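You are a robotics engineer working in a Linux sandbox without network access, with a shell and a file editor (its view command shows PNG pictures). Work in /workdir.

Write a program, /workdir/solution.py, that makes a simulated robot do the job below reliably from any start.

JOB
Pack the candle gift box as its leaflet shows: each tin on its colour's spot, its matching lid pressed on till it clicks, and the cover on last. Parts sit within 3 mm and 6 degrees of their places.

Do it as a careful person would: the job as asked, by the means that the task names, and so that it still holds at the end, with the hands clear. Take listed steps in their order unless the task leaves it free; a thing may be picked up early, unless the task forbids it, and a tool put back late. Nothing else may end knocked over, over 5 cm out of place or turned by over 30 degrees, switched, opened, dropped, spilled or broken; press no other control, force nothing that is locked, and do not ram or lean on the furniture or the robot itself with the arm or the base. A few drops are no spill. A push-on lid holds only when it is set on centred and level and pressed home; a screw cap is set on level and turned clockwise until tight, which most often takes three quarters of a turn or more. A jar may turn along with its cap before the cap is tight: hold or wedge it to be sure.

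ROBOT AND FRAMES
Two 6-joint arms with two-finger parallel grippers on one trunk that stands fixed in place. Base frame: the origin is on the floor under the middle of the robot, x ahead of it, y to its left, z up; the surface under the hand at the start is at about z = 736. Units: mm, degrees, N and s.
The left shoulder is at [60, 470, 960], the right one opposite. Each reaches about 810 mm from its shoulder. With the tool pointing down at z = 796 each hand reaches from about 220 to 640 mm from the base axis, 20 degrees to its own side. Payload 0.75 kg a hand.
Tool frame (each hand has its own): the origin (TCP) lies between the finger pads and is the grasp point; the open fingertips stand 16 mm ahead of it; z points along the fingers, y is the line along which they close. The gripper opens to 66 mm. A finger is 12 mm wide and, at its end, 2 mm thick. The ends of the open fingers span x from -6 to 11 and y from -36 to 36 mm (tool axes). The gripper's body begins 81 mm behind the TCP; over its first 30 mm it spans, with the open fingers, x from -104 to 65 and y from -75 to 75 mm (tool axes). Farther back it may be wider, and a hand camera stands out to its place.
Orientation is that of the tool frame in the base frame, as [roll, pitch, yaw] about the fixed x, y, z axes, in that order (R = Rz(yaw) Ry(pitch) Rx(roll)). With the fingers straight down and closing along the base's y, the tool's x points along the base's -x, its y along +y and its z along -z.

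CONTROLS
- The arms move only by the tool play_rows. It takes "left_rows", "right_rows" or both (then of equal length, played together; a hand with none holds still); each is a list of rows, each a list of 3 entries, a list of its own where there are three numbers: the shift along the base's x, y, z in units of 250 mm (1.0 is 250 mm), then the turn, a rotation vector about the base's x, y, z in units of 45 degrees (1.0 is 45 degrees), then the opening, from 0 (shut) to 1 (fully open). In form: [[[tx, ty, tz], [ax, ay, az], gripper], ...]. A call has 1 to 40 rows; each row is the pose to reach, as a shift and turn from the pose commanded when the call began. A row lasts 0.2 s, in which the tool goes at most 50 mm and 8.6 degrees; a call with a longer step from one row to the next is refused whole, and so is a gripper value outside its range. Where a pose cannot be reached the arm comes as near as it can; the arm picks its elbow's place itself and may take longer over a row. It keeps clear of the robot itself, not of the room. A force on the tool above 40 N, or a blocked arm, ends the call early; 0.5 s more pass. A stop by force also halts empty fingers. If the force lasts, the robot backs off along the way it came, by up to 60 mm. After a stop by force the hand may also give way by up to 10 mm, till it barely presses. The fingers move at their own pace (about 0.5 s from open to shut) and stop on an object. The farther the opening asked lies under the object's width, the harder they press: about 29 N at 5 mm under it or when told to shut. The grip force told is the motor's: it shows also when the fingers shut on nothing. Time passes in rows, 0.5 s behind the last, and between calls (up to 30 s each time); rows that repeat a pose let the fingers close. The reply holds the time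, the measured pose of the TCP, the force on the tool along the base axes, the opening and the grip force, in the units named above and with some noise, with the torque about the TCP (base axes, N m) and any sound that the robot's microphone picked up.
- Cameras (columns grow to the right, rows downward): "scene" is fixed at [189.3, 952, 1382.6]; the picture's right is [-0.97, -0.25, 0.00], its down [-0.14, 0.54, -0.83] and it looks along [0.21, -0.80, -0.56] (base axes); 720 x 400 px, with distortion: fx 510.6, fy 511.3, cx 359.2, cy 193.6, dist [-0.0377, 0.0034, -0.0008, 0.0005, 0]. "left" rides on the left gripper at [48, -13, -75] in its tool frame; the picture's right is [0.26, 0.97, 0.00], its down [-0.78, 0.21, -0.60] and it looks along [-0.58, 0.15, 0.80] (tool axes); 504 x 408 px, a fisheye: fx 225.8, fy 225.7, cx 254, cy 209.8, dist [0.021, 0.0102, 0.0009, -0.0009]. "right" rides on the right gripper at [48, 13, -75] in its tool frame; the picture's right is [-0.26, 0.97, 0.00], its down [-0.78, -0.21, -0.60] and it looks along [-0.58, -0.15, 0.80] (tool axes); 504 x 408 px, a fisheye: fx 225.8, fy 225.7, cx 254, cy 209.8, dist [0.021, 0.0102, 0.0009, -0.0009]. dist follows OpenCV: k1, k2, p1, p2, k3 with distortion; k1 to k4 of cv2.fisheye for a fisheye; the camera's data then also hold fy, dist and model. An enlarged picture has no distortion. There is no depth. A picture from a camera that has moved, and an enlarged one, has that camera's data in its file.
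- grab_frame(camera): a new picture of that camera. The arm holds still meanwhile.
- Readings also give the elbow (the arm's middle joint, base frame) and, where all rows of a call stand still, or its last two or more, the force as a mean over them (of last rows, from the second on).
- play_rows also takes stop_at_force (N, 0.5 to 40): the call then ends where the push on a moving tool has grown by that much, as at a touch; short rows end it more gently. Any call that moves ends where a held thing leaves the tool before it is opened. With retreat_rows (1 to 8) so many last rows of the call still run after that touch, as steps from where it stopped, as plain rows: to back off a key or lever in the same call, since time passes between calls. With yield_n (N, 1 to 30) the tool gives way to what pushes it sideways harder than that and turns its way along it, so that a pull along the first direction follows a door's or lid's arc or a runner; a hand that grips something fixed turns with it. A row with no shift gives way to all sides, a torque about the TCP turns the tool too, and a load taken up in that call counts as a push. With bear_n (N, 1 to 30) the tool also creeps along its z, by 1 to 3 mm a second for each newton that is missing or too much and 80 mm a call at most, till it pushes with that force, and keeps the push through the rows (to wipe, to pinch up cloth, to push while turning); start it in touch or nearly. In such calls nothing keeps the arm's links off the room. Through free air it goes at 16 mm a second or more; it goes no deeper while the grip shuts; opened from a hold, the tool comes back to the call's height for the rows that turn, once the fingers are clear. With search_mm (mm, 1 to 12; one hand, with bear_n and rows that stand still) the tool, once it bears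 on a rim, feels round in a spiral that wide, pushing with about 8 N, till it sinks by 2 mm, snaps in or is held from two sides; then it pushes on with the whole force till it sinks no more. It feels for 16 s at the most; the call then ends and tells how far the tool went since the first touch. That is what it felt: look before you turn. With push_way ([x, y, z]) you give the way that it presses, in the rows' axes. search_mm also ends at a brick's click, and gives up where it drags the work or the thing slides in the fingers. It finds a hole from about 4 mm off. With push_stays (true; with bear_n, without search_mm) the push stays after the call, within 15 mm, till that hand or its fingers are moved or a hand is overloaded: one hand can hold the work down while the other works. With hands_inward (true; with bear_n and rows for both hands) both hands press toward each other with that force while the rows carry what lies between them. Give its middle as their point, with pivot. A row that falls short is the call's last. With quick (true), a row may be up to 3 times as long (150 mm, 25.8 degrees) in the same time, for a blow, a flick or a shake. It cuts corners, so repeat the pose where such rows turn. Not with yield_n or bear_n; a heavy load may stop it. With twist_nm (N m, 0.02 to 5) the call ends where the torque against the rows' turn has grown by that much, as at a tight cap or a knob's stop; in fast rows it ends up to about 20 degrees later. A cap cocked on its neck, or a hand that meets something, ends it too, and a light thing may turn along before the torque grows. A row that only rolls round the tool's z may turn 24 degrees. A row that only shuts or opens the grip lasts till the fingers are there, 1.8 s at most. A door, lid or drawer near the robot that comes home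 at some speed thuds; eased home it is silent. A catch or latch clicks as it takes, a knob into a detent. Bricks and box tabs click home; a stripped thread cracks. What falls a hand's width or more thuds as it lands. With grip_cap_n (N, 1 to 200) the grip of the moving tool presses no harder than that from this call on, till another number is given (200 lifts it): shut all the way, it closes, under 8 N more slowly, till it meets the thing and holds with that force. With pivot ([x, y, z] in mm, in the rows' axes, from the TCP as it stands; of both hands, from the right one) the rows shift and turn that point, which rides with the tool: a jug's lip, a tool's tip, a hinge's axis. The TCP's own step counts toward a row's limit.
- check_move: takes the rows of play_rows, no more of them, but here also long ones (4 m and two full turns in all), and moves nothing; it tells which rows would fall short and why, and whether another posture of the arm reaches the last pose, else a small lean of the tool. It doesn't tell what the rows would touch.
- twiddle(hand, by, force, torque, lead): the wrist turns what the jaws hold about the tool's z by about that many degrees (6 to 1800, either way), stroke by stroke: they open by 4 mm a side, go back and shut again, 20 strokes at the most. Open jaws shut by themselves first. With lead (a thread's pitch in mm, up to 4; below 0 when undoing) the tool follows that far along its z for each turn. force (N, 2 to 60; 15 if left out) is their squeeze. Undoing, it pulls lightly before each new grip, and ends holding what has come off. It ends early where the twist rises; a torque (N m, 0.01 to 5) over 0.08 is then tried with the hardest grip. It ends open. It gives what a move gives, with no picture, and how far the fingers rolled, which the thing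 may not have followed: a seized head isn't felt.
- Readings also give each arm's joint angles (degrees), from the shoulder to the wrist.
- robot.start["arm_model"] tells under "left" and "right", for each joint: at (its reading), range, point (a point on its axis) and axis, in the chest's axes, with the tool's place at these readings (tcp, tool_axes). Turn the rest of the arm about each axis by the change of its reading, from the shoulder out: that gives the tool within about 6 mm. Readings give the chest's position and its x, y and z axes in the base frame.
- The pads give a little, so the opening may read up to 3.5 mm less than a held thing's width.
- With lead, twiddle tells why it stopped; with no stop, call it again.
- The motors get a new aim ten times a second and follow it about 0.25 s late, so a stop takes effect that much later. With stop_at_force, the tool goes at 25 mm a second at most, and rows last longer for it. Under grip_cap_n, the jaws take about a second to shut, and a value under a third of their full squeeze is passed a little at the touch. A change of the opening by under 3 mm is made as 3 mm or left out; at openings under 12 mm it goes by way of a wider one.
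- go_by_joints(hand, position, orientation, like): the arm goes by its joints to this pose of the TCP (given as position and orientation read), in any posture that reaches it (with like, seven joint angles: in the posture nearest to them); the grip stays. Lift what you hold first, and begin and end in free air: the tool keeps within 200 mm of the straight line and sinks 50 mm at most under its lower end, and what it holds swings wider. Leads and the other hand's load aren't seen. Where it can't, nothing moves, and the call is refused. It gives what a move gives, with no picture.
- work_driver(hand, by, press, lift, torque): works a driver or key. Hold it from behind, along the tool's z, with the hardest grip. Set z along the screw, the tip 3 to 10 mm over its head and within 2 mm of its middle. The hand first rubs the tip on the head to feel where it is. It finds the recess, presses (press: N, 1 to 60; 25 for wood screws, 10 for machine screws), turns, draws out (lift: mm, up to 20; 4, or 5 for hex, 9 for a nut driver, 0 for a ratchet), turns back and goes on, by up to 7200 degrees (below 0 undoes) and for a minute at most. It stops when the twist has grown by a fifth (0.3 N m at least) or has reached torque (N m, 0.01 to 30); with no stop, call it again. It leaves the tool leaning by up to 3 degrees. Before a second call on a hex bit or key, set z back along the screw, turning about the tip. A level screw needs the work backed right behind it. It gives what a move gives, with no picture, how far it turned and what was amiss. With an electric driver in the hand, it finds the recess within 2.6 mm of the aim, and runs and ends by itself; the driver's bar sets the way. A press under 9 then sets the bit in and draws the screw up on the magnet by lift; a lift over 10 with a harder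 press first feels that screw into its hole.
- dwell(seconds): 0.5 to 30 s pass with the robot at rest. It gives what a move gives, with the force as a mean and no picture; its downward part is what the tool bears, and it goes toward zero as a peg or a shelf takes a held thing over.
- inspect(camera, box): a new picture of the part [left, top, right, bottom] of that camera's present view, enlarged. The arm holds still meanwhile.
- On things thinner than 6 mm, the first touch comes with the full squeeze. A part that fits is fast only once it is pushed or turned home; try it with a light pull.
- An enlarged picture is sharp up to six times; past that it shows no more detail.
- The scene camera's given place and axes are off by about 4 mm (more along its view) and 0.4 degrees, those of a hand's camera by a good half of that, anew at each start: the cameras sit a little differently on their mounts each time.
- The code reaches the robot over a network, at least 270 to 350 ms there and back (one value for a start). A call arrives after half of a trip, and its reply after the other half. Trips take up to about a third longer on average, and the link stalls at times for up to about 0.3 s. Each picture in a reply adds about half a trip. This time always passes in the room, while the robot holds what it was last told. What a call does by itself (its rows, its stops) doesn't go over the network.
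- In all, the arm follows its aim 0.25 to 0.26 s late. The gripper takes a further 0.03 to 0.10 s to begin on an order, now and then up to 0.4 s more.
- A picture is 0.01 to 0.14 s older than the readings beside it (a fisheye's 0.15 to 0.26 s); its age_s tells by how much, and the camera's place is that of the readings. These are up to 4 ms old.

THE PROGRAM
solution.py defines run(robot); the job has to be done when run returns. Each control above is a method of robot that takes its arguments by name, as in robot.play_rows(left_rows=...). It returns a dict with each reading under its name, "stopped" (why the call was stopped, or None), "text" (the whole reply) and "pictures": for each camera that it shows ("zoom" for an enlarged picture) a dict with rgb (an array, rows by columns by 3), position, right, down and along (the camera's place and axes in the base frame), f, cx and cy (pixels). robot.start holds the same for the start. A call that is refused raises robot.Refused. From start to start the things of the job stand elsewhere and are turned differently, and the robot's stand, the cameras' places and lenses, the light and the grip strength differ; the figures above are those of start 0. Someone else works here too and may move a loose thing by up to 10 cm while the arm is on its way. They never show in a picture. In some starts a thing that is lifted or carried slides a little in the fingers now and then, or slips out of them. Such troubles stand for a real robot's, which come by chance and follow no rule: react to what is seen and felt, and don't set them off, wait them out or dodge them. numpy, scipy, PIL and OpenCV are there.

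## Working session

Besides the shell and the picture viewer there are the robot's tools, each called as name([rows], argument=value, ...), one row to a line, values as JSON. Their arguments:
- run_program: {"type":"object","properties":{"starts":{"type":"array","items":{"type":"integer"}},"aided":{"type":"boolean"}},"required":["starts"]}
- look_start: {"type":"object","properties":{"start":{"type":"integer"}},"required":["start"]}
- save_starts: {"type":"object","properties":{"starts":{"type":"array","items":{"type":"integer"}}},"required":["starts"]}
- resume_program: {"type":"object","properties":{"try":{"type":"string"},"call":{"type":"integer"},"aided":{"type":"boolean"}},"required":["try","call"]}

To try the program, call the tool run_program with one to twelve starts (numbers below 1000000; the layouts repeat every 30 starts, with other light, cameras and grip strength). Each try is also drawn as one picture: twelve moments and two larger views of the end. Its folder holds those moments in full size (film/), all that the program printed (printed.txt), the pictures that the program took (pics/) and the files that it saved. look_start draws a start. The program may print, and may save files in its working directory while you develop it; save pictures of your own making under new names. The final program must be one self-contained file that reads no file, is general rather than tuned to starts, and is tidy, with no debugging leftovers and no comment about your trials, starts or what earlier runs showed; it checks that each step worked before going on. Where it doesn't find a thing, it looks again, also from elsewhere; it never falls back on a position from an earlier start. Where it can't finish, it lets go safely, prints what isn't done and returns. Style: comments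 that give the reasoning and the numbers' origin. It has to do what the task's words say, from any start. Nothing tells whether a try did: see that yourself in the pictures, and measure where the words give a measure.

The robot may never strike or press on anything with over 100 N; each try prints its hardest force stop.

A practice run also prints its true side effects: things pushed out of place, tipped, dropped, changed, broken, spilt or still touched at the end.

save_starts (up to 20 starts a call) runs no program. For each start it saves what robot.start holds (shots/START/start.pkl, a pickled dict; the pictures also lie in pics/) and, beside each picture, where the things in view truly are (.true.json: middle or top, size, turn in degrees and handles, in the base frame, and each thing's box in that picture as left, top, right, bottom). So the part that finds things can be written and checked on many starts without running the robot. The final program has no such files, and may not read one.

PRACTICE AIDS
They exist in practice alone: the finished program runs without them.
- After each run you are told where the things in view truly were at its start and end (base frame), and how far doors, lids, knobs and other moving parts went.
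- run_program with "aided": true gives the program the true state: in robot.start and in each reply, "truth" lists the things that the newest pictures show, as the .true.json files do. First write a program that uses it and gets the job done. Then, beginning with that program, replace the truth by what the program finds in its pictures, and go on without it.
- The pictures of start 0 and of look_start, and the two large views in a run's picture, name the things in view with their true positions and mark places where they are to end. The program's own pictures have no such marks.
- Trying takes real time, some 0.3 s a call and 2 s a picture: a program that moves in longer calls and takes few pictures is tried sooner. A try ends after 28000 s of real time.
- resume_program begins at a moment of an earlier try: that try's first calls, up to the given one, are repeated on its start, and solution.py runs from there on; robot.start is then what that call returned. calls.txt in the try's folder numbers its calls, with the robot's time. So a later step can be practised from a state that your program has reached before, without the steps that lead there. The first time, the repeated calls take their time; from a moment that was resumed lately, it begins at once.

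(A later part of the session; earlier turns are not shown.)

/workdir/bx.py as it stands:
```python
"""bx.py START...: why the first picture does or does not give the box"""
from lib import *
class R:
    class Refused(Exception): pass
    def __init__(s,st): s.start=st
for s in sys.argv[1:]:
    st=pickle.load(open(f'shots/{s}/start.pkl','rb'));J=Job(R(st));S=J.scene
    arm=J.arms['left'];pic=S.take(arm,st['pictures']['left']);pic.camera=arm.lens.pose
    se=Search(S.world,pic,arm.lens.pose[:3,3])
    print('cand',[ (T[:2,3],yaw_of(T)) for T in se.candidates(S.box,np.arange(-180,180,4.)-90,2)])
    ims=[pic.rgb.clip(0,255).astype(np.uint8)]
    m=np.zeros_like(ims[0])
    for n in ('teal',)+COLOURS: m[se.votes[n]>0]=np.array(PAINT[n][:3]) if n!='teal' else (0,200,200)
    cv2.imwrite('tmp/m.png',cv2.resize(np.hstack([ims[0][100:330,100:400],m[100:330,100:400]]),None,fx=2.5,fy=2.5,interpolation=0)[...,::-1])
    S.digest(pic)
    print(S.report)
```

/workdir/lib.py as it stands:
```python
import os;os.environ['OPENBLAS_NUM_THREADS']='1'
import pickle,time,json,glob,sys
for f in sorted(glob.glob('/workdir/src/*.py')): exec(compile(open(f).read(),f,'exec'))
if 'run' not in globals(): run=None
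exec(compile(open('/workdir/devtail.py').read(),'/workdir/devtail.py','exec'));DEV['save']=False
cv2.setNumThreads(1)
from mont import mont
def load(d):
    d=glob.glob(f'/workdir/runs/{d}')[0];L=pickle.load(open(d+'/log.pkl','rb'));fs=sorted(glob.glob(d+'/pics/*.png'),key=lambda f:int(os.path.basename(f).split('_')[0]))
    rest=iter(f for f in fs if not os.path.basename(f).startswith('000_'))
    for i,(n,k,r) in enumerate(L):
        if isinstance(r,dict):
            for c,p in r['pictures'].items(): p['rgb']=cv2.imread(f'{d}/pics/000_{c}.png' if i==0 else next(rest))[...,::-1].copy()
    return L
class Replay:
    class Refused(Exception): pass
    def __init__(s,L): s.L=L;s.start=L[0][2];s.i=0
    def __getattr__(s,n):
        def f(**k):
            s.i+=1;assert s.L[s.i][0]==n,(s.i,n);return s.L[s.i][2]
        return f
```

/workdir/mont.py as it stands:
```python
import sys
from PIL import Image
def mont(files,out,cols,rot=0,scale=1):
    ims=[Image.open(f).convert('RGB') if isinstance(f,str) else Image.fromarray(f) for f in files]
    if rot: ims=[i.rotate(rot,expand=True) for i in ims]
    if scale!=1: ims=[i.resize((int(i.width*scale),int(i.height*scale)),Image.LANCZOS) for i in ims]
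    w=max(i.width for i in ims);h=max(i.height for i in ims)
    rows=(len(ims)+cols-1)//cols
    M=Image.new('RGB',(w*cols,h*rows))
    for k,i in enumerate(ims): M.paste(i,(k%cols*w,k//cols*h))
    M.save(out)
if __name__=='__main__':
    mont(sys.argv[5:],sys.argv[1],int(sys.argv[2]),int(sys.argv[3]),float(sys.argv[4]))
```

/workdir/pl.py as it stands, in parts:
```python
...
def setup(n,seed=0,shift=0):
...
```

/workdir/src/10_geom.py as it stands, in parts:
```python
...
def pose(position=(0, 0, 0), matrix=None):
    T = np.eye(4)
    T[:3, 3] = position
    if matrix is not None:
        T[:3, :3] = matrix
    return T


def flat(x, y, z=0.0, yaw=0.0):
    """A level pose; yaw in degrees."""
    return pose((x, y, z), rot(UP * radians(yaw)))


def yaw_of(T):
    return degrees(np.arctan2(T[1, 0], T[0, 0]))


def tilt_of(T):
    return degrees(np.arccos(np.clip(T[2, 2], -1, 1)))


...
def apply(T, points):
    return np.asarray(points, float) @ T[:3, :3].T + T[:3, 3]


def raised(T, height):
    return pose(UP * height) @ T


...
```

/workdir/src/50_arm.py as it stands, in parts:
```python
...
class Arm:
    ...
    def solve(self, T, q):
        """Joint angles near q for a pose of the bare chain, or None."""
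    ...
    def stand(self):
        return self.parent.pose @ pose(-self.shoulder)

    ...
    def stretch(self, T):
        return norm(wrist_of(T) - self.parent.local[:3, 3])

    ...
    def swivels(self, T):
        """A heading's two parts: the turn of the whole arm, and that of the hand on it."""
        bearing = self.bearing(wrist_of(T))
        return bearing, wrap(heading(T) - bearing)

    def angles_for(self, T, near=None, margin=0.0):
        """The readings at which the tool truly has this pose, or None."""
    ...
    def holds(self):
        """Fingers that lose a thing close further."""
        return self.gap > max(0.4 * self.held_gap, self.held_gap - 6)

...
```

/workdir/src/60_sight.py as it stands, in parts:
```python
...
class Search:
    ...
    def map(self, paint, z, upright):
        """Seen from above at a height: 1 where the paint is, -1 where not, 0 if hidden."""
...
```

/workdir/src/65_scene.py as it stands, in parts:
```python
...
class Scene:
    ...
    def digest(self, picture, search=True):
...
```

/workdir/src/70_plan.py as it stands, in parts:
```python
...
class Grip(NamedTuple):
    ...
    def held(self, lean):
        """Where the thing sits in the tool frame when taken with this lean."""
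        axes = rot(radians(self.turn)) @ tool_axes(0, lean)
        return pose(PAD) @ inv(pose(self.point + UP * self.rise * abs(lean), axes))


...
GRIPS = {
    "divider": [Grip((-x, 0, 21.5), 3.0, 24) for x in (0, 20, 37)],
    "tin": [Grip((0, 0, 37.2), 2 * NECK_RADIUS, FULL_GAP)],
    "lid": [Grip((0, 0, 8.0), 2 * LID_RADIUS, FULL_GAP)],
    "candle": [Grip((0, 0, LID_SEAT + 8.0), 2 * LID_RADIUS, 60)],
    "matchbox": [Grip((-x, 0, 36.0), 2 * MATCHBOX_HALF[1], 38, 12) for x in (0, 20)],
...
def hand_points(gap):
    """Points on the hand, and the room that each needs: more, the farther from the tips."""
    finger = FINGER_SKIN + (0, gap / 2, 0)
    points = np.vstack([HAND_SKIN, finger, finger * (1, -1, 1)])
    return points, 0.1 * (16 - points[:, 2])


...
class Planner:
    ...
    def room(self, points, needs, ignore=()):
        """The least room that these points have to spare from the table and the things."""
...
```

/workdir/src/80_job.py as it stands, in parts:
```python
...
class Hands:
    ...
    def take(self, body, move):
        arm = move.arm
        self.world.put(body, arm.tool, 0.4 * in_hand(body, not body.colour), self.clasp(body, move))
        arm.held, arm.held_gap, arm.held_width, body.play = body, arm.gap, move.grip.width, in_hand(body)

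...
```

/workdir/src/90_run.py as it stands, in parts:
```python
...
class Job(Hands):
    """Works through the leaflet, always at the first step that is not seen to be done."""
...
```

```bash
cd /workdir; cat src/70_plan.py
```

```text
# ---------------------------------------------------------------- planning

PAD = np.array([4.6, 0.0, 12.5])    # the middle of the fingertips' pads (tool axes)
VIEW_HEIGHT = 130.0                 # over the table; twice that of the tallest part
# Distances and leans at which a spot shows just short of the fingertips, clear of them.
GLANCES = ((20, 0), (70, 15), (130, 30), (210, 40))
# The same for a hand that watches the other from outside of its sweep.
WATCHES = ((250, 40), (250, 30), (250, 20), (310, 40), (310, 28), (370, 40), (450, 42), (540, 44), (640, 46))
# The wrist leans back to reach far, and forward to keep off the robot's stand.
LEANS = (0, 10, 20, 27, 34, 40, 45, 50, 54, 57, 60, -15, -27)
WIDEST_ROLL = 150                   # degrees either way; keeps the last joint off its stop at 175
LET_GO = 7.0                        # mm that the fingers open beyond a thing's width
UPRIGHT = 30                        # degrees of tilt up to which a thing is still taken from above
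# Costs of moves. With an upright hand in the open a move costs about 2, with a lean of 45 degrees 10.
STEADY, EASY, FAIR, HARD = 7, 10, 16, 20
# Margins of room and of reach (mm) let a plan survive small changes; the scantier ones cost extra.
# Only a thing that is already in the hand may use up the last of them.
MARGINS, NO_MARGIN = [(-1, 10), (-2.5, 5), (-2.5, 1)], [(-3.7, 0)]
# On the next tables, things up to 115 mm tall stand from about 105 mm beside the kit.
ELBOW_ROOM, NEIGHBOURS_HEIGHT = 87.0, 132.0
# The upper front corner of the plate that the arms stand on, and the size of their feet, as
# check_move tells them, plus 20 mm for the difference between a hand's true and read place.
STAND, FOOT_RADIUS = np.array([190.0, 630.0, 855.0]), 125.0


class Grip(NamedTuple):
    point: tuple            # of the thing, between the pads
    width: float            # of the thing there
    gap: float              # of the fingers while they come down on it
    force: float = 200      # N; 200 is the full squeeze
    turn: tuple = (0, 0, 0)     # of the hand, from closing along the thing's y (degrees)
    rise: float = 0.05      # mm higher for each degree of lean, as a corner of the tip dips
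    leans: tuple = LEANS

    def held(self, lean):
        """Where the thing sits in the tool frame when taken with this lean."""
        axes = rot(radians(self.turn)) @ tool_axes(0, lean)
        return pose(PAD) @ inv(pose(self.point + UP * self.rise * abs(lean), axes))


# Each is taken so high that the fingertips stay above the box's rim when it is in:
# a tin by its neck, the cover by the knot of its bow. The hollow matchbox gets a light grip.
GRIPS = {
    "divider": [Grip((-x, 0, 21.5), 3.0, 24) for x in (0, 20, 37)],
    "tin": [Grip((0, 0, 37.2), 2 * NECK_RADIUS, FULL_GAP)],
    "lid": [Grip((0, 0, 8.0), 2 * LID_RADIUS, FULL_GAP)],
    "candle": [Grip((0, 0, LID_SEAT + 8.0), 2 * LID_RADIUS, 60)],
    "matchbox": [Grip((-x, 0, 36.0), 2 * MATCHBOX_HALF[1], 38, 12) for x in (0, 20)],
    "cover": [Grip((0, 0, 42.0), 20.0, 42)],
}
WALL_GRIPS = [Grip((0, y, BOX_RIM - 6), 3.0, 20) for y in both(WELL_Y + 1.5)]


def side_grip(point, width, force=200, roll=0, leans=range(-180, 180, 5)):
    return Grip(point, width, min(width + 20, FULL_GAP), force, (roll, 0, 0), 0, leans)


# A thing that has fallen over is taken from any side. A tin may also be taken by its
# ends, so far off its axis that the fingertips stay above the box's rim.
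SIDE_GRIPS = {
    "tin": [side_grip((0, 0, 22), 2 * TIN_RADIUS), side_grip((0, 0, 37.2), 2 * NECK_RADIUS)]
    + [side_grip((0, -12 * s, TIN_TOP / 2), TIN_TOP, 12, 90 * s, [0]) for s in both(1)],
    "lid": [side_grip((0, 0, LID_HEIGHT / 2), 2 * LID_RADIUS)],
    "matchbox": [side_grip((0, 0, 21), 2 * MATCHBOX_HALF[1], 12)]
    + [side_grip((0, 0, 21), MATCHBOX_HEIGHT, 12, roll) for roll in both(90)],
}


class Seat(NamedTuple):
    """Where a thing is to go."""
    parent: Body
    local: np.ndarray
    mouth: float = 0.0      # the height over the seat at which the thing begins to enter
    within: float = 3.0     # how well it must be lined up there
    proud: float = 2.5      # how far above the seat it may be found and still be in
    play: np.ndarray = FIXED
    middle: tuple = None    # where in the box it is to be centred, if nothing guides it there

    @property
    def pose(self):
        return self.parent.pose @ self.local

    def error(self, body, T):
        """How far a pose is off: sideways, in height (mm) and in turn (degrees)."""
        E = inv(self.pose) @ T
        shift = apply(T, body.middle) - apply(self.pose, body.middle)
        return norm(shift[:2]), shift[2], np.hypot(tilt_of(E), 0 if body.colour else wrap(yaw_of(E), 180))

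    def takes(self, body, T):
        side, height, turn = self.error(body, T)
        return side < 6 and abs(height) < self.proud + 1 and turn < 7


class Move(NamedTuple):
    """One handling of a thing; without a seat, just a way to hold it."""
    cost: float = np.inf
    arm: Arm = None
    grip: Grip = None
    held: np.ndarray = None
    seat: Seat = None


def skin(corners, step):
    """Points on the edges of a convex solid and on the lines across it."""
    corners = np.asarray(corners, float)
    points = np.vstack([np.linspace(a, b, int(2 * norm(b - a) / step) + 2)
                        for a, b in itertools.combinations(corners, 2)])
    return np.vstack([corners, points[np.unique(points // step, axis=0, return_index=True)[1]]])


CAMERA_BODY = ((22, 68), (-36, 36), (-115, -66))
HAND_SKIN = np.vstack([skin(list(itertools.product(*part)), 16) for part in (*PALM, CAMERA_BODY)])
FINGER_SKIN = np.vstack([skin(solid.corners, step) for solid, step in zip(finger_solids(1), (4, 10))])


def hand_points(gap):
    """Points on the hand, and the room that each needs: more, the farther from the tips."""
    finger = FINGER_SKIN + (0, gap / 2, 0)
    points = np.vstack([HAND_SKIN, finger, finger * (1, -1, 1)])
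    return points, 0.1 * (16 - points[:, 2])


def resting(T):
    """The nearest orientation in which one of a thing's axes is plumb."""
    axis = T[:3, np.abs(T[2, :3]).argmax()]
    turn = np.cross(axis * np.sign(axis[2]), UP)
    return rot(unit(turn) * np.arcsin(norm(turn))) @ T[:3, :3]


def laid(body, spot, axes):
    """The seat of a thing that lies on a spot of the table with these axes."""
    T = pose(matrix=axes) @ pose(-body.middle)
    return spot._replace(local=pose((*spot.local[:2, 3], -apply(T, body.corners)[:, 2].min())) @ T)


class Planner:
    """Chooses tool poses that an arm reaches and that touch nothing."""

    def __init__(self, scene):
        self.scene = scene
        self.frame = np.eye(4)      # of the row of tables: x along the foot of their leaflets, y to the wall
        self.ends = both(np.inf)    # of this table's share of that row
        self.ground = []            # points that are sure to be on the table

    def mark_ends(self, frame):
        """Whatever lies beyond the things found so far is taken for the neighbours'."""
        kit = np.vstack([apply(inv(frame) @ b.pose, b.corners) for b in self.scene.things if b.known])[:, 0]
        self.frame, self.ends = frame, (kit.min() - ELBOW_ROOM, kit.max() + ELBOW_ROOM)

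    def map_table(self):
        """The table's edges are not known, but it must reach at least between the parts."""
        scene = self.scene
        x, y, _ = sum(b.pose[:3, 0] for b in (scene.box, scene.cover, scene.rack, scene.leaflet))
        self.mark_ends(flat(*scene.leaflet.pose[:3, 3], degrees(np.arctan2(y, x))))
        hull = ConvexHull([b.pose[:2, 3] for b in scene.things if b is not scene.leaflet])
        cells = grid(*(np.arange(a, b, 10) for a, b in zip(hull.min_bound - 7, hull.max_bound + 7)), 1)
        self.ground = cells[(cells @ hull.equations.T).max(1) < 8, :2]

    def intrusion(self, points):
        """How deep points lie round the robot's stand, its arms' feet or the neighbours' things."""
        x, y, z = points[:, 0], np.abs(points[:, 1]), points[:, 2]
        shoulder, (along, _, up) = self.scene.arms["left"].shoulder, apply(inv(self.frame), points).T
        stand = (STAND - np.c_[x, y, z]).min(1)
        foot = np.minimum(FOOT_RADIUS - np.hypot(x - shoulder[0], y - shoulder[1]), shoulder[2] - z)
        beside = np.minimum(np.maximum(self.ends[0] - along, along - self.ends[1]), NEIGHBOURS_HEIGHT - up)
        return max(0, stand.max(), foot.max(), beside.max())

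    def room(self, points, needs, ignore=()):
        """The least room that these points have to spare from the table and the things."""
        needs = needs + np.zeros(len(points))
        least = (points[:, 2] - self.scene.table.local[2, 3] - needs).min()
        for body in self.scene.things:
            if body.known and body not in ignore:
                local = apply(inv(body.pose), points)
                near = body.bounds.distance(local) - needs < least
                if near.any():
                    least = min(least, *((s.distance(local[near]) - needs[near]).min() for s in body.solids))
        return least

    def pinches_only(self, body, held, tool, gap):
        """Whether the fingertips have nothing between them but this thing."""
        points = np.vstack([grid((0, 9), np.arange(-gap / 2, gap / 2), z) for z in (15, 8)])
        beside = np.min([solid.distance(apply(inv(held), points)) for solid in body.solids], 0) > 0
        return self.room(apply(tool, points[beside]), 0, [body]) > -0.8

    def stance(self, arm, body, held, place, gap, margins=MARGINS):
        """The best (cost, tool pose) for a thing, held so, to be at a place."""
        points, needs = hand_points(gap)
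        upper = points[:, 2] < 0
        # A round thing may be held from any side; the first is where the fingers close level.
        turns = degrees(np.arctan2(place[2, 1], place[2, 0] + 1e-6)) + np.arange(0, 360, 15)
        # Closing fingers swivel the cover on the table, so at a pinch they may come at it askew.
        skews = (0, -14, 14) if body.kind == "cover" and np.allclose(place, body.pose) else [0]
        options = []
        for turn, skew in itertools.product(turns if body.colour else (0, 180), skews):
            tool = place @ flat(0, 0, 0, turn + skew) @ inv(held)
            lean = 180 - tilt_of(tool)
            if lean < 66 and arm.stretch(tool) < REACH[1] and abs(arm.swivels(tool)[1]) < WIDEST_ROLL:
                # An upright hand that faces away from its shoulder is steadiest, a stretched arm least.
                cost = ((wrap(heading(tool) - arm.bearing(tool[:3, 3])) / 90) ** 2 + (6 * tool[2, 1]) ** 2
                        + (lean / 31) ** 2 + max(0, lean - 34) / 4 + (max(0, arm.stretch(tool) - 550) / 35) ** 2)
                options.append((cost + abs(skew) / 2, tool))
        best = (np.inf, None)
        for cost, tool in sorted(options, key=lambda option: option[0]):
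            if cost < best[0] and abs(tool[2, 1]) < 0.55:
                placed = apply(tool, points)
                tips, rest = (self.room(placed[part], needs[part], [body]) for part in (~upper, upper))
                cost += max(0, 2.5 - tips) + max(0, 8 - rest) / 4 + self.intrusion(placed)
                for room, reach in margins:
                    if (cost + 10 - reach < best[0] and min(tips, rest - 2) > room
                            and self.pinches_only(body, held, tool, gap)
                            and all(arm.reaches(raised(tool, h), reach) for h in (0, 55))):
                        best = (cost + 10 - reach, tool)
        return best

    def holds(self, body, place, grips=None, taking=True):
        """All ways to hold a thing at a place, the best first."""
        found = []
        for grip, lean in ((g, lean) for g in grips or GRIPS[body.kind] for lean in g.leans):
            held, gap = grip.held(lean), grip.gap if taking else grip.width + LET_GO
            if min(solid.distance(apply(inv(held), HAND_SKIN)).min() for solid in body.solids) > 6:
                # A grip off the middle sags, and a camera that leans forward sees little.
                extra = abs(grip.point[0]) / 15 + 3 * (grip.leans is LEANS and lean < 0)
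                found += [Move(extra + self.stance(arm, body, held, place, gap)[0], arm, grip, held)
                          for arm in self.scene.arms.values()]
        return sorted((hold for hold in found if hold.cost < np.inf), key=lambda hold: hold.cost)

    def join(self, body, holds, seat):
        """The best move that one of these holds also allows at a seat."""
        best = Move()
        for hold in holds:
            if hold.cost < best.cost:
                gap = hold.grip.gap if seat.parent is self.scene.table else hold.grip.width + LET_GO
                cost = hold.cost + self.stance(hold.arm, body, hold.held, seat.pose, gap)[0]
                if cost < best.cost:
                    best = hold._replace(cost=cost, seat=seat)
        return best

    def free_seats(self, body, near):
        """Seats on the table with room for a thing and the fingers, those nearest to some arms first."""
        table = self.scene.table
        others = [b for b in self.scene.things if b.known and b is not body and b.parent is table]
        (x, y, _), yaw = body.high, yaw_of(body.pose)
        spine = apply(flat(0, 0, table.local[2, 3], yaw), grid(np.linspace(y - x, x - y, 5), [0], 7))
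        points = (np.pad(self.ground, ((0, 0), (0, 1)))[:, None] + spine).reshape(-1, 3)
        room = np.min([(b.solids[0] if b.colour and tilt_of(b.pose) < 5 else b.bounds).distance(
            apply(inv(b.pose), points)) for b in others], 0).reshape(-1, 5).min(1)
        cells = self.ground[room > (y + 10 if body.colour else 1.4 * y + 10)]
        while len(cells):
            cell = cells[np.max([norm(cells - arm.shoulder[:2], axis=1) for arm in near], 0).argmin()]
            yield Seat(table, flat(*cell, 0, yaw))
            cells = cells[norm(cells - cell, axis=1) > 25]

    def deliver(self, body, seat, stops):
        """The move that takes a thing to its seat, or to a stop from where it can be taken on."""
        holds = self.holds(body, body.pose)
        best = self.join(body, holds, seat)
        # Passing a thing on is a second handling, so it must be well worth it.
        if holds and best.cost > 6:
            onward = self.holds(body, seat.pose, taking=False)
            for tried, stop in enumerate(stops):
                if tried >= (10 if best.cost < HARD else 60):
                    break
                move = self.join(body, holds, stop)
                if move.cost + 2 < best.cost:
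                    move = move._replace(cost=move.cost + 2 + self.join(body, onward, stop).cost)
                    best = min(best, move, key=lambda each: each.cost)
        return best

    def righting(self, body, place, moves, limit, spots=None):
        """The first of so many moves that stand a fallen thing up.

        One move swings the hand from leaning one way to leaning the other, which tips the
        thing by a quarter turn. It may first have to be laid so that this is enough, and
        before that be brought, as it lies, to where the hand has room to lean.
        """
        holds = [hold for hold in self.holds(body, place, SIDE_GRIPS[body.kind]) if hold.cost < limit]
        near = [arm for arm in self.scene.arms.values() if holds and arm is holds[0].arm]
        rests = {1: [np.eye(3)], 2: [rot((0, a, 0)) for a in both(np.pi / 2)], 3: [resting(place)]}[moves]
        for spot in holds and (spots or itertools.islice(self.free_seats(body, near), 0, 60, 3)):
            for rest, yaw in itertools.product(rests, [0] if moves == 1 and body.colour else range(0, 360, 45)):
                seat = laid(body, spot, rot(UP * radians(yaw)) @ rest)
                move = self.join(body, holds, seat)
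                if move.cost < limit and (moves == 1 or self.righting(body, seat.pose, moves - 1, limit, [spot]).arm):
                    return move
        return Move()

    def clearing(self, body):
        """The move that stands a fallen thing on the table, or is the first step to that."""
        holds = self.holds(body, body.pose) if tilt_of(body.pose) < UPRIGHT else []
        seats = itertools.islice(self.free_seats(body, self.scene.arms.values()), 30)
        plain = sorted((self.join(body, holds, seat) for seat in seats), key=lambda move: move.cost)
        rightings = (self.righting(body, body.pose, moves, limit)
                     for limit in (FAIR, 2 * HARD) for moves in (1, 2, 3) if body.kind in SIDE_GRIPS)
        return next((move for move in itertools.chain(plain, rightings) if move.arm), Move())

    def viewpoint(self, arm, point, distance, lean, turn=0):
        """A tool pose that faces a point on the table from a distance, or None."""
        yaw = arm.bearing(point) + turn
        height = self.scene.table.local[2, 3] + VIEW_HEIGHT + 0.2 * max(0, distance - 280)
        tool = pose(apply(flat(*point[:2], height, yaw), (-distance, 0, 0)), tool_axes(yaw, lean))
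        points, needs = hand_points(FULL_GAP)
        for tool in (raised(tool, lift) for lift in (0, 25, 50, 75)):
            placed = apply(tool, points)
            _, back, up = apply(inv(self.frame), placed).T
            before_leaflets = (back < up * np.tan(SHEET_LEAN) - 20).all()
            if (before_leaflets and abs(arm.swivels(tool)[1]) < WIDEST_ROLL and not self.intrusion(placed - 20 * UP)
                    and arm.reaches(tool, 10) and arm.reaches(raised(tool, 55)) and self.room(placed, needs) > 20):
                return tool
        return None

    def varied_views(self, arm, spots, count):
        """Views of some spots that differ in every joint, which is what tells the joints' errors apart."""
        tools = []
        for distance, lean in GLANCES + WATCHES:
            if distance < 150 or len(tools) < 4 * count:    # far views only for want of near ones
                views = (self.viewpoint(arm, spot, distance, lean, turn)
                         for spot in spots for turn in range(-60, 61, 15))
                tools += [tool for tool in views if tool is not None]
        angles = np.array([arm.q] + [arm.angles_for(tool) for tool in tools])
        angles /= angles.std(0) + radians(5)
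        chosen = [0]
        for _ in range(min(count, len(tools))):
            chosen.append(norm(angles[:, None] - angles[chosen], axis=2).min(1).argmax())
        return sorted((tools[i - 1] for i in chosen[1:]), key=heading)

    def route(self, arm, goal):
        """Poses that lead up, across and down to a goal, no higher than need be."""
        points, needs = hand_points(arm.gap)
        if arm.held:
            load = apply(arm.held.local, skin(arm.held.bounds.corners, 12))
            points, needs = np.vstack([points, load]), np.r_[needs, np.zeros(len(load))]
        start = arm.pose
        level = min(start[2, 3], goal[2, 3])

        def clear(T):
            placed = apply(T, points)
            return self.room(placed, needs, [arm.held]) > 14 and not self.intrusion(placed)

        for back, lift in sorted(itertools.product((0, 50, 100), range(0, 250, 15)), key=sum):
            ends = [raised(T, max(0, level + lift - T[2, 3])) for T in (start, goal)]
            vias = [ends[0]] + [pose(-back * self.frame[:3, 1]) @ T for T in ends if back] + [ends[1]]
            if all(map(clear, vias)) and all(legs := [arm.across(a, b) for a, b in zip(vias, vias[1:])]):
                vias = sum(legs, ends[:1])
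                if all(clear(T) for a, b in zip(vias, vias[1:]) for T in arm.line(a, b, 25)):
                    return [T for T in vias if not (np.allclose(T, start) or np.allclose(T, goal))] + [goal]
        raise Trouble(f"the {arm.hand} arm has no clear way to {goal[:3, 3].round()}")
```

```bash
cd /workdir && cat > wb2.py <<'E'
"""wb2.py: what the first left picture yields under each white balance"""
from lib import *
import multiprocessing as mp
class R:
    class Refused(Exception): pass
    def __init__(s,st): s.start=st
def grey(rgb):
    p=np.float32(cv2.GaussianBlur(rgb,(0,0),1.5))[::3,::3].reshape(-1,3)
    ok=(p.min(1)>100)&(p.max(1)<240)&(np.ptp(p,axis=1)<0.25*p.max(1))
    c=np.median(p[ok]/p[ok].mean(1,keepdims=True),0);t=np.exp([-.027,0,-.012]);return t/t.mean()/c
def finger(rgb):
    p=cv2.GaussianBlur(np.float32(rgb),(0,0),2)[len(rgb)*2//3:].reshape(-1,3)
    p=p[(p.min(1)>12)&(p.max(1)<70)]
    c=np.median(p/p.mean(1,keepdims=True),0);t=np.exp([-.015,0,-.036]);return t/t.mean()/c
def one(d):
    DEV['save']=True;st=pickle.load(open(f'shots/{d}/start.pkl','rb'));rgb=st['pictures']['left']['rgb'];o=[]
    for g in (np.ones(3),grey(rgb),finger(rgb)):
        J=Job(R(st));S=J.scene;arm=J.arms['left'];pic=S.take(arm,st['pictures']['left']);pic.rgb=np.float32(pic.rgb*g)
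        S.digest(pic)
        o.append([S.box.known,S.cover.known,S.leaflet.known,S.rack.known,S.matchbox.known,sum(b.known for b in S.things if b.colour),S.report.get(S.box,(0,np.nan))[1],*g])
    return d,np.array(o,float)
if __name__=='__main__':
    ds=[d for d in os.listdir('shots') if os.path.exists(f'shots/{d}/start.pkl')]
    G={d:grey(pickle.load(open(f'shots/{d}/start.pkl','rb'))['pictures']['left']['rgb']) for d in ds}
    ds=sorted(ds,key=lambda d:-norm(G[d]-1))[:70]
    with mp.Pool(2) as P: O=dict(P.map(one,ds))
    pickle.dump(O,open('tmp/wb2.pkl','wb'));A=np.array(list(O.values()));np.set_printoptions(precision=3)
    print(np.nanmean(A,0));print(np.nanmean(A[:20],0));print(O['218367'])
    for d,o in O.items():
        if not o[:,0].all(): print(d,o[:,0],o[1,7:],o[2,7:])
E
time python wb2.py
```

```text
[[0.857 0.357 0.2   0.771 0.9   5.443 0.873 1.    1.    1.   ]
 [0.9   0.357 0.2   0.843 0.9   5.243 0.88  0.996 1.001 1.011]
 [0.9   0.371 0.2   0.829 0.9   5.114 0.875 0.999 1.003 1.006]]
[[0.65  0.2   0.1   0.6   0.8   4.6   0.86  1.    1.    1.   ]
 [0.8   0.2   0.15  0.8   0.8   4.6   0.875 0.997 1.004 1.011]
 [0.8   0.2   0.15  0.75  0.8   4.45  0.87  0.977 1.007 1.03 ]]
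[[0.    0.    0.    0.    1.    4.      nan 1.    1.    1.   ]
 [1.    0.    1.    1.    1.    5.    0.863 0.927 1.008 1.079]
 [1.    0.    1.    1.    1.    5.    0.846 0.91  1.013 1.096]]
80 [0. 0. 0.] [1.127 1.005 0.895] [0.998 0.997 1.005]
696 [0. 1. 1.] [0.91  1.023 1.085] [0.88  1.036 1.114]
3100 [0. 0. 0.] [1.086 1.015 0.915] [0.946 1.011 1.05 ]
125 [0. 1. 1.] [0.921 1.021 1.071] [0.897 1.03  1.096]
218367 [0. 1. 1.] [0.927 1.008 1.079] [0.91  1.013 1.096]
3250 [0. 0. 0.] [1.074 1.005 0.926] [0.977 0.999 1.027]
3070 [0. 0. 0.] [1.069 1.009 0.931] [0.932 1.007 1.072]
719 [0. 0. 0.] [1.036 1.01  0.961] [1.057 1.012 0.936]
130 [0. 0. 0.] [1.033 1.005 0.965] [1.041 1.005 0.957]
227 [0. 0. 0.] [0.964 1.013 1.028] [0.955 1.016 1.033]
real	2m24.124s
user	4m33.340s
sys	0m2.386s
```

```bash
cd /workdir && sed -n 1,175p src/50_arm.py; cat pl3.py; python mont.py tmp/m.png 3 0 1 $(ls runs/055_start333246/pics/*right.png | sort -V | tail -3)
```

```text
# ---------------------------------------------------------------- the arms

class Trouble(Exception):
    """A step did not go as planned."""


JOINTS = [0, 1, 3, 4, 5, 6]     # the third of the seven readings belongs to no joint
WRIST_LENGTH = 200.0            # wrist to TCP, from the arm model
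REACH = (180.0, 598.0)          # shoulder to wrist; the arm is straight at 606 mm
FULL_GAP = 66.0
TOUCH = 7.0                     # N upward; friction alone shows as 3 N
STRAIGHT_DOWN = np.diag([-1.0, 1.0, -1.0])
# A joint stops short of its aim by its friction, and hangs below it by its load
# (for a lever of 500 mm). Both were measured by swinging the joints to and fro.
FRICTION = radians([0.18, 0.68, 0.38, 0.12, 0.10, 0.22])
SAG = radians([0.0, 1.15, 0.7, 3.0, 1.5, 0.0])
# N mm a radian, from how far the joints gave way under a push of 35 N.
STIFFNESS = np.array([240, 240, 240, 60, 70, 60]) * 1000.0
# The cameras' places in the tool frame, as the task gives them.
LENS_PLACE = {"left": (48, -13, -75), "right": (48, 13, -75)}


def tool_axes(yaw, lean):
    """Fingers down, camera facing yaw, the wrist leaning back from there (degrees).

    The fingers always close along a level line, so upright things stay upright.
    """
    return rot(UP * radians(yaw)) @ rot((0, -radians(lean), 0)) @ STRAIGHT_DOWN


def heading(T):
    """The yaw of tool_axes for a tool pose."""
    return degrees(np.arctan2(-T[0, 1], T[1, 1]))


def wrist_of(T):
    return T[:3, 3] - WRIST_LENGTH * T[:3, 2]


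class Arm:
    """One arm. Its joints' zero errors and its camera's seat are part of the estimate."""

    solids, known = (), True

    def __init__(self, robot, world, hand):
        self.robot, self.world, self.hand = robot, world, hand
        start, model = robot.start, robot.start["arm_model"][hand]
        chest = pose(start["chest position"], squared_up(np.array(start["chest axes"]).T))
        self.zero = radians(model["at"])[JOINTS]
        self.limits = radians(model["range"])[JOINTS]
        self.points = apply(chest, np.array(model["point"])[JOINTS])
        self.axes = unit(np.array(model["axis"])[JOINTS]) @ chest[:3, :3].T
        self.home = chest @ pose(model["tcp"], squared_up(np.array(model["tool_axes"]).T))
        self.shoulder = self.points[1]
        self.q = self.zero.copy()
        self.read(start)
        self.mount = inv(self.chain(self.q)[0]) @ Picture(self, start["pictures"][hand]).read

        self.parent = world.add("stand", [], None, pose(self.shoulder), spread(2, 2, 1, 0.6, 0.6, 0.3))
        self.offsets = np.zeros(6)
        world.enrol(self, radians([1.2, 0.7, 0.7, 3.5, 2.0, 2.0]))
        # However the joints are off, the fingertips are within some 5 mm of their reading.
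        J, own = self.chain(self.q)[1][:3], np.ix_(self.index, self.index)
        world.cov[own] = inv(inv(world.cov[own]) + J.T @ J / 5 ** 2)
        self.tool = world.add("palm", [block(*b, "blind") for b in PALM], self, np.eye(4), np.zeros(6))
        self.lens = world.add("lens", [], self.tool, pose(LENS_PLACE[hand], self.mount[:3, :3]),
                              spread(1.8, 1.8, 2.2, 0.3, 0.3, 0.3))
        self.fingers = {s: world.add("finger", finger_solids(s), self.tool, np.eye(4), np.zeros(6))
                        for s in (-1, 1)}
        self.set_fingers()

        # Rows count from the commanded pose, which is not told. At the start it points
        # straight down, and the arm hangs below it by its sag.
        aim = self.chain(self.q + self.sag(self.q))[0]
        self.command = pose(aim[:3, 3], tool_axes(heading(aim), 0))
        self.side = np.zeros(6)         # which way each joint last moved, from -1 to 1
        self.trim = np.zeros((2, 6))    # learnt extra aim, after moving down and after up
        self.opening = 1.0
        self.held, self.held_gap, self.held_width = None, 0.0, 0.0
        self.clicked = self.stopped = False

    # -- kinematics

    def chain(self, q):
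        """The tool's pose, its Jacobian and the joints' axes for these angles."""
        T, points, axes = np.eye(4), [], []
        for axis, point, turn in zip(self.axes, self.points, q - self.zero):
            points.append(apply(T, point))
            axes.append(T[:3, :3] @ axis)
            R = rot(axis * turn)
            T = T @ pose(point - R @ point, R)
        T, axes = T @ self.home, np.array(axes)
        return T, np.c_[np.cross(axes, T[:3, 3] - np.array(points)), axes].T

    def solve(self, T, q):
        """Joint angles near q for a pose of the bare chain, or None."""
        q = q.copy()
        for _ in range(40):
            now, J = self.chain(q)
            error = twist_to(now, T)
            if np.abs(error).max() < 1e-5:
                return q
            step = np.linalg.lstsq(J, error, rcond=None)[0]
            q += step * min(1.0, 0.3 / np.abs(step).max())
        return None

    def stand(self):
        return self.parent.pose @ pose(-self.shoulder)

    def true_pose(self, q):
        return self.stand() @ self.chain(q + self.offsets)[0]

    @property
    def pose(self):
        return self.true_pose(self.q)

    def sensitivity(self, points, pulls):
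        (T, J), S = self.chain(self.q + self.offsets), self.stand()
        pulls, arms = pulls @ S[:3, :3], apply(inv(S), points) - T[:3, 3]
        return np.c_[pulls, np.cross(arms, pulls)] @ J

    def correct(self, change):
        self.offsets = self.offsets + change

    def lineage(self):
        return [self, self.parent]

    def stretch(self, T):
        return norm(wrist_of(T) - self.parent.local[:3, 3])

    def bearing(self, point):
        """The direction from the shoulder to a point (degrees)."""
        x, y, _ = point - self.shoulder
        return degrees(np.arctan2(y, x))

    def swivels(self, T):
        """A heading's two parts: the turn of the whole arm, and that of the hand on it."""
        bearing = self.bearing(wrist_of(T))
        return bearing, wrap(heading(T) - bearing)

    def angles_for(self, T, near=None, margin=0.0):
        """The readings at which the tool truly has this pose, or None."""
        if near is None:    # elbow up, hand down; the two arms count their swivels opposite ways
            bearing, roll = np.sign(self.axes[0, 2]) * np.array(self.swivels(T))
            near = radians([bearing, 15, 85, 0, 80, -roll])
        q = self.solve(inv(self.stand()) @ T, near + self.offsets)
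        if q is None:
            return None
        q -= self.offsets
        margin = radians(0.3 + margin)
        return q if ((q > self.limits[:, 0] + margin) & (q < self.limits[:, 1] - margin)).all() else None

    def reaches(self, T, margin=0.0):
        """In reach, and clear of the postures in which joints flip round: the wrist above
        the shoulder, and the straight wrist (mm, degrees)."""
        radius = norm((wrist_of(T) - self.shoulder)[:2])
        if not REACH[0] < self.stretch(T) < REACH[1] - margin or radius < 150 + margin:
            return False
        q = self.angles_for(T, margin=0.5 + 0.35 * margin)
        return q is not None and q[4] > radians(8 + 0.4 * margin) and abs(q[3]) < radians(115 - margin)

    def is_contorted(self):
        """Whether the arm has got into one of those postures after all, or through it."""
        return self.q[1] < -radians(65) or self.q[4] < -radians(3) or abs(self.q[3]) > radians(140)

    def sag(self, q):
        """The hand's weight acts about 120 mm behind the TCP."""
        T, J = self.chain(q)
        return SAG * (J[2] + np.cross(J[3:].T, -120 * T[:3, 2])[:, 2]) / 500

    # -- moving

    def read(self, reply):
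        h = self.hand
        T = pose(reply[h + "_position"],
"""offline: routes, watchers and survey views"""
from pl import *
def one(a):
    DEV['save']=True;J=setup(*a);out=[];bad=[];P=J.planner;W=set();lifts=[]
    def go(arm):
        def f(*goals,**k):
            q,start=arm.q,arm.pose
            for goal in goals:
                for T in arm.line(start,goal,40):
                    q0=q;q=arm.angles_for(T,q)
                    if q is None:
                        print(a[0],arm.hand,[f.name for f in traceback.extract_stack()[-4:-1]],'from',arm.pose[:3,3].round(),degrees(arm.q).round(),'goals',[g[:3,3].round() for g in goals],'qg',np.round(degrees(x if (x:=arm.angles_for(goals[-1])) is not None else 0)),'at',T[:3,3].round(),degrees(q0).round(),round(arm.stretch(T)),'off',degrees(arm.offsets).round(),flush=True)
                        raise Trouble('cannot reach')
                start=goal
            lifts.append(max(g[2,3] for g in goals)-max(arm.pose[2,3],goals[-1][2,3]));arm.q=q
        return f
    for arm in J.arms.values(): arm.go=go(arm)
    J.scene.look=lambda a:None;J.contents_in_order=lambda:[J.glance(J.scene.box.pose[:3,3],t) or bad.append('noglance') for t in(25,-25)]
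    nv=[]
    for arm in J.arms.values():
        V=P.varied_views(arm,J.spots((-110,-30)),7);nv.append(len(V))
        for v in V:
            try: J.travel(arm,v)
            except Trouble as e: bad.append('survey '+str(e))
        J.park(arm)
    def take(body,move):
        arm=move.arm;T=P.stance(arm,body,move.held,body.pose,move.grip.gap)[1];J.make_way(arm,T[:3,3]);J.travel(arm,raised(T,45));arm.go(T)
        if move.grip.width and body is not J.scene.box: J.world.put(body,arm.tool,FIXED,move.held);arm.held=body;arm.gap=move.grip.width
    def set_down(arm,seat,carry=True):
        b=arm.held;T=P.stance(arm,b,b.local,seat.pose,arm.gap+LET_GO,MARGINS+NO_MARGIN)[1];arm.go(raised(arm.pose,25))
        watched=J.scene.box in seat.parent.lineage() and b.kind!='tin';w=watched and J.post_watcher(arm,seat)
        if not w: J.make_way(arm,seat.pose[:3,3])
        J.travel(arm,raised(T,seat.mouth+22))
        if watched:
            w=w or J.post_watcher(arm,seat);W.add((round(norm((w.pose-seat.pose)[:2,3]),-1),round(w.pose[2,3]-J.scene.table.local[2,3],-1)) if w else b.name)
        arm.go(T);J.world.put(b,seat.parent,seat.play,seat.local);arm.held=None;arm.gap=66;arm.go(raised(T,28))
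    def press(arm,lid): arm.clicked=True
    def slide(b,m): take(b,m);m.arm.go(m.seat.pose@inv(b.pose)@m.arm.pose);J.world.put(b,J.scene.table,FIXED,m.seat.local);m.arm.go(raised(m.arm.pose,40))
    J.slide,J.take,J.set_down,J.press=slide,take,set_down,press
    for i in range(45):
        if not J.to_do(): break
        try: J.advance()
        except Trouble as e:
            b=J.current;bad.append(b.name+': '+str(e));J.world.put(b,J.seats[b].parent,FIXED,J.seats[b].local)
            for arm in J.arms.values(): arm.held=None;arm.q=arm.angles_for(J.perch(arm))
            if b.kind=='lid': J.scene.closed(b.parent,b)
    return a[0],nv,bad,W,round(max(lifts))
if __name__=='__main__':
    with mp.Pool(2) as P:
        for r in P.imap(one,eval(sys.argv[1])): print(*r,flush=True)
```

View /workdir/tmp/m.png

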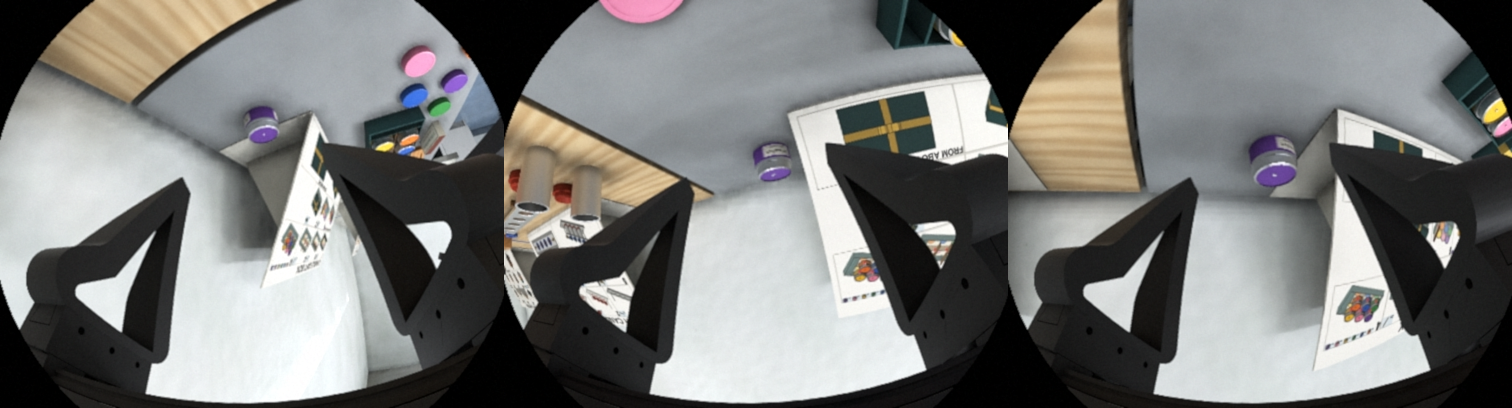

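save_starts(starts=[333246])

```text
shots/333246: start.pkl, pics/000_scene.true.json, pics/000_right.true.json, pics/000_left.true.json
```

```bash
cd /workdir && sed -n 1,32p pl.py | cut -c1-260; cat > ft.py <<'E'
"""ft.py START: where a tin can be gripped"""
from pl import *
DEV['save']=True;J=setup(int(sys.argv[1]),*eval(sys.argv[2]));P=J.planner;b=J.scene.tins['purple'];J.scene.tins['yellow'].known=False
print('leaflet',J.scene.leaflet.pose[:3,3],yaw_of(J.scene.leaflet.pose),J.arms['right'].shoulder,J.scene.table.local[2,3])
for y in (-76,-100,-130,-170):
    r=[]
    for x in range(690,790,10):
        b.local=flat(x,y);h=P.holds(b,b.pose);r.append(f'{x}:'+(f'{h[0].cost:.0f}/{180-tilt_of(h[0].held):.0f}' if h else '-'))
    print(y,*r)
b.local=flat(720,-76);arm=J.arms['right'];g=GRIPS['tin'][0];pts,needs=hand_points(66)
for lean in (54,57,60,63,66):
  for yaw in (15,30,45):
    T=b.pose@flat(0,0,0,yaw)@inv(g.held(lean));pl=apply(T,pts);u=pts[:,2]<0
    print(lean,yaw,round(arm.stretch(T)),round(arm.stretch(raised(T,55))),round(P.room(pl[~u],needs[~u],[b]),1),round(P.room(pl[u],needs[u],[b]),1),round(P.room(pl[u],needs[u],[b,J.scene.leaflet]),1),np.round(degrees(q)) if (q:=arm.angles_for(T)) is not None else None)
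E
python ft.py 333246 "(0,)"
```

```text
"""offline planner test on the true layouts, with random arm errors"""
from lib import *
import multiprocessing as mp
class Still:
    class Refused(Exception): pass
    def __init__(s,st): s.start=st
def setup(n,seed=0,shift=0):
    J=Job(Still(pickle.load(open(f'/workdir/shots/{n}/start.pkl','rb'))));S=J.scene;W=J.world;rg=np.random.default_rng([n,seed])
    tr={}
    for f in glob.glob(f'/workdir/shots/{n}/pics/*.true.json'):
        x=json.load(open(f));x=x['things'] if isinstance(x,dict) else x
        for t in x: tr[tname(t['name']).replace('divider rack','rack')]=t
    f=f'/workdir/tmp/lay{n}.pkl'
    if not os.path.exists(f):
        for h,a in J.arms.items(): S.digest(S.take(a,J.robot.start['pictures'][h]))
        kn=[b for b in S.lids.values() if b.known and b.name in tr];e=np.mean([tr[b.name]['centre'][:2]-b.pose[:2,3] for b in kn],0)
        pickle.dump({b.name:dict(centre=b.pose[:2,3]+e) for b in S.lids.values() if b.known},open(f,'wb'));return setup(n,seed,shift)
    tr={**pickle.load(open(f,'rb')),**tr};l=tr['long divider'];tr['rack']=dict(centre=apply(flat(*l['centre'],l['yaw']),(0,-36,0)),yaw=l['yaw'])
    B=flat(0,0,0,tr['box']['yaw']);tr.setdefault('blue lid',dict(centre=np.array(tr['pink lid']['centre'][:2])+apply(B,(-85,5,0))[:2]));tr.setdefault('orange lid',dict(centre=(np.array(tr['purple lid']['centre'][:2])+tr['yellow lid']['centre'][:2])/2))
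    v,u=np.linalg.eigh(W.cov);W.shift(u@(np.sqrt(np.maximum(v,0))*rg.normal(size=len(v))))
    S.table.local=flat(0,0,tr['box']['foot_top_z'][0]+rg.normal()*3);d=rg.normal(size=2)*shift
    for b in S.things:
        if b.name in tr and b.kind!='divider':
            t=tr[b.name];W.put(b,S.table,standing(b),flat(*(t['centre'][:2]+d),0,0 if b.colour else t['yaw']))
    W.put(S.leaflet,S.table,FIXED,flat(*S.box.local[:3,3],tr['mould tube']['yaw'] if 'mould tube' in tr else np.mean([tr[k]['yaw'] for k in('box','cover','rack','cover','rack')]))@flat(0,105+25*(n%30==10),0,0))
    J.missing=[b.name for b in S.things if not b.known];J.planner.map_table();J.rg=rg
    for a in J.arms.values(): a.q=a.angles_for(J.perch(a))
    return J
def dry(J,out):
    def take(body,move):
        J.last=(body,move.held);T=J.planner.stance(move.arm,body,move.held,body.pose,move.grip.gap)[1];i=J.planner.intrusion(apply(T,hand_points(move.grip.gap)[0]))
        if i or move.cost>14: print('   ',body.name,'intr',round(i),'cost',round(move.cost),'head',round(heading(T)))
leaflet [604.98 180.83 743.93] -89.0 [  59.9 -469.9  960.1] 743.9296219420247
-76 690:9/54 700:19/54 710:- 720:- 730:- 740:- 750:- 760:- 770:- 780:-
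-100 690:6/45 700:7/50 710:14/54 720:19/57 730:- 740:- 750:- 760:- 770:- 780:-
-130 690:4/40 700:5/45 710:7/50 720:9/54 730:18/54 740:- 750:- 760:- 770:- 780:-
-170 690:2/34 700:4/40 710:4/40 720:6/45 730:7/50 740:9/54 750:16/60 760:- 770:- 780:-
54 15 608 606 33.9 -5.3 5.9 None
54 30 600 598 33.9 3.2 19.1 None
54 45 607 605 33.9 15.8 19.5 None
57 15 603 600 34.1 -4.4 1.6 None
57 30 594 592 34.1 4.8 16.8 None
57 45 602 599 34.1 18.1 18.2 None
60 15 598 595 34.2 -3.6 -3.6 None
60 30 589 586 34.2 6.4 16.3 None
60 45 597 593 34.2 16.3 16.3 None
63 15 594 590 34.4 -3.9 -3.9 None
63 30 585 581 34.4 8.0 11.3 None
63 45 593 588 34.4 11.3 11.3 None
66 15 591 585 34.6 -5.7 -5.7 None
66 30 582 576 34.6 6.3 6.3 None
66 45 589 584 34.6 6.3 6.3 None
```

```bash
cd /workdir && cat >> ft.py <<'E'
print(degrees(arm.limits).round().T,degrees(arm.offsets).round(1))
for x in (680,700,710,720,730):
  b.local=flat(x,-76)
  for lean in (45,50,54,57,60,63):
    T=b.pose@flat(0,0,0,30)@inv(g.held(lean));bearing, roll = np.sign(arm.axes[0, 2]) * np.array(arm.swivels(T));q=arm.solve(inv(arm.stand())@T,radians([bearing,15,85,0,80,-roll]))
    print(x,lean,round(arm.stretch(T)),q is not None and degrees(q-arm.offsets).round())
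E
python ft.py 333246 "(0,)" | tail -33
```

```text
66 45 589 584 34.6 6.3 6.3 None
[[-175. -104.    2. -175. -105. -175.]
 [ 175.   70.  178.  175.  126.  175.]] [ 1.1  0.5 -0.1 -4.2  0.7  0.5]
680 45 587 [31. 67. 40. -2. 28.  6.]
680 50 575 [31. 64. 48. -6. 17. 10.]
680 54 566 [ 31.  63.  53. -14.  10.  17.]
680 57 561 [ 31.  62.  56. -31.   5.  34.]
680 60 556 [ 31.  62.  58.  84.  -4. -80.]
680 63 552 [ 31.  62.  60.  34.  -7. -31.]
700 45 604 [30. 76. 20.  0. 37.  2.]
700 50 592 [30. 70. 36. -2. 23.  5.]
700 54 583 [30. 68. 43. -5. 15.  8.]
700 57 578 [ 30.  67.  46. -10.   9.  13.]
700 60 573 [ 30.  66.  49. -26.   4.  28.]
700 63 568 [ 30.  66.  52.  66.  -3. -64.]
710 45 612 False
710 50 600 [30. 74. 27. -0. 28.  3.]
710 54 592 [30. 71. 36. -2. 18.  4.]
710 57 586 [30. 69. 41. -5. 12.  7.]
710 60 581 [ 30.  69.  44. -11.   6.  14.]
710 63 577 [  30.   68.   47.  133.   -3. -130.]
720 45 621 False
720 50 609 False
720 54 600 [29. 75. 27.  0. 23.  2.]
720 57 594 [29. 73. 33. -1. 16.  3.]
720 60 589 [29. 72. 38. -4.  9.  6.]
720 63 585 [ 29.  71.  41. -13.   4.  15.]
730 45 629 False
730 50 617 False
730 54 609 False
730 57 603 [29. 79. 22.  1. 21.  1.]
730 60 598 [29. 76. 29.  0. 14.  2.]
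730 63 594 [29. 74. 34. -2.  7.  4.]
```

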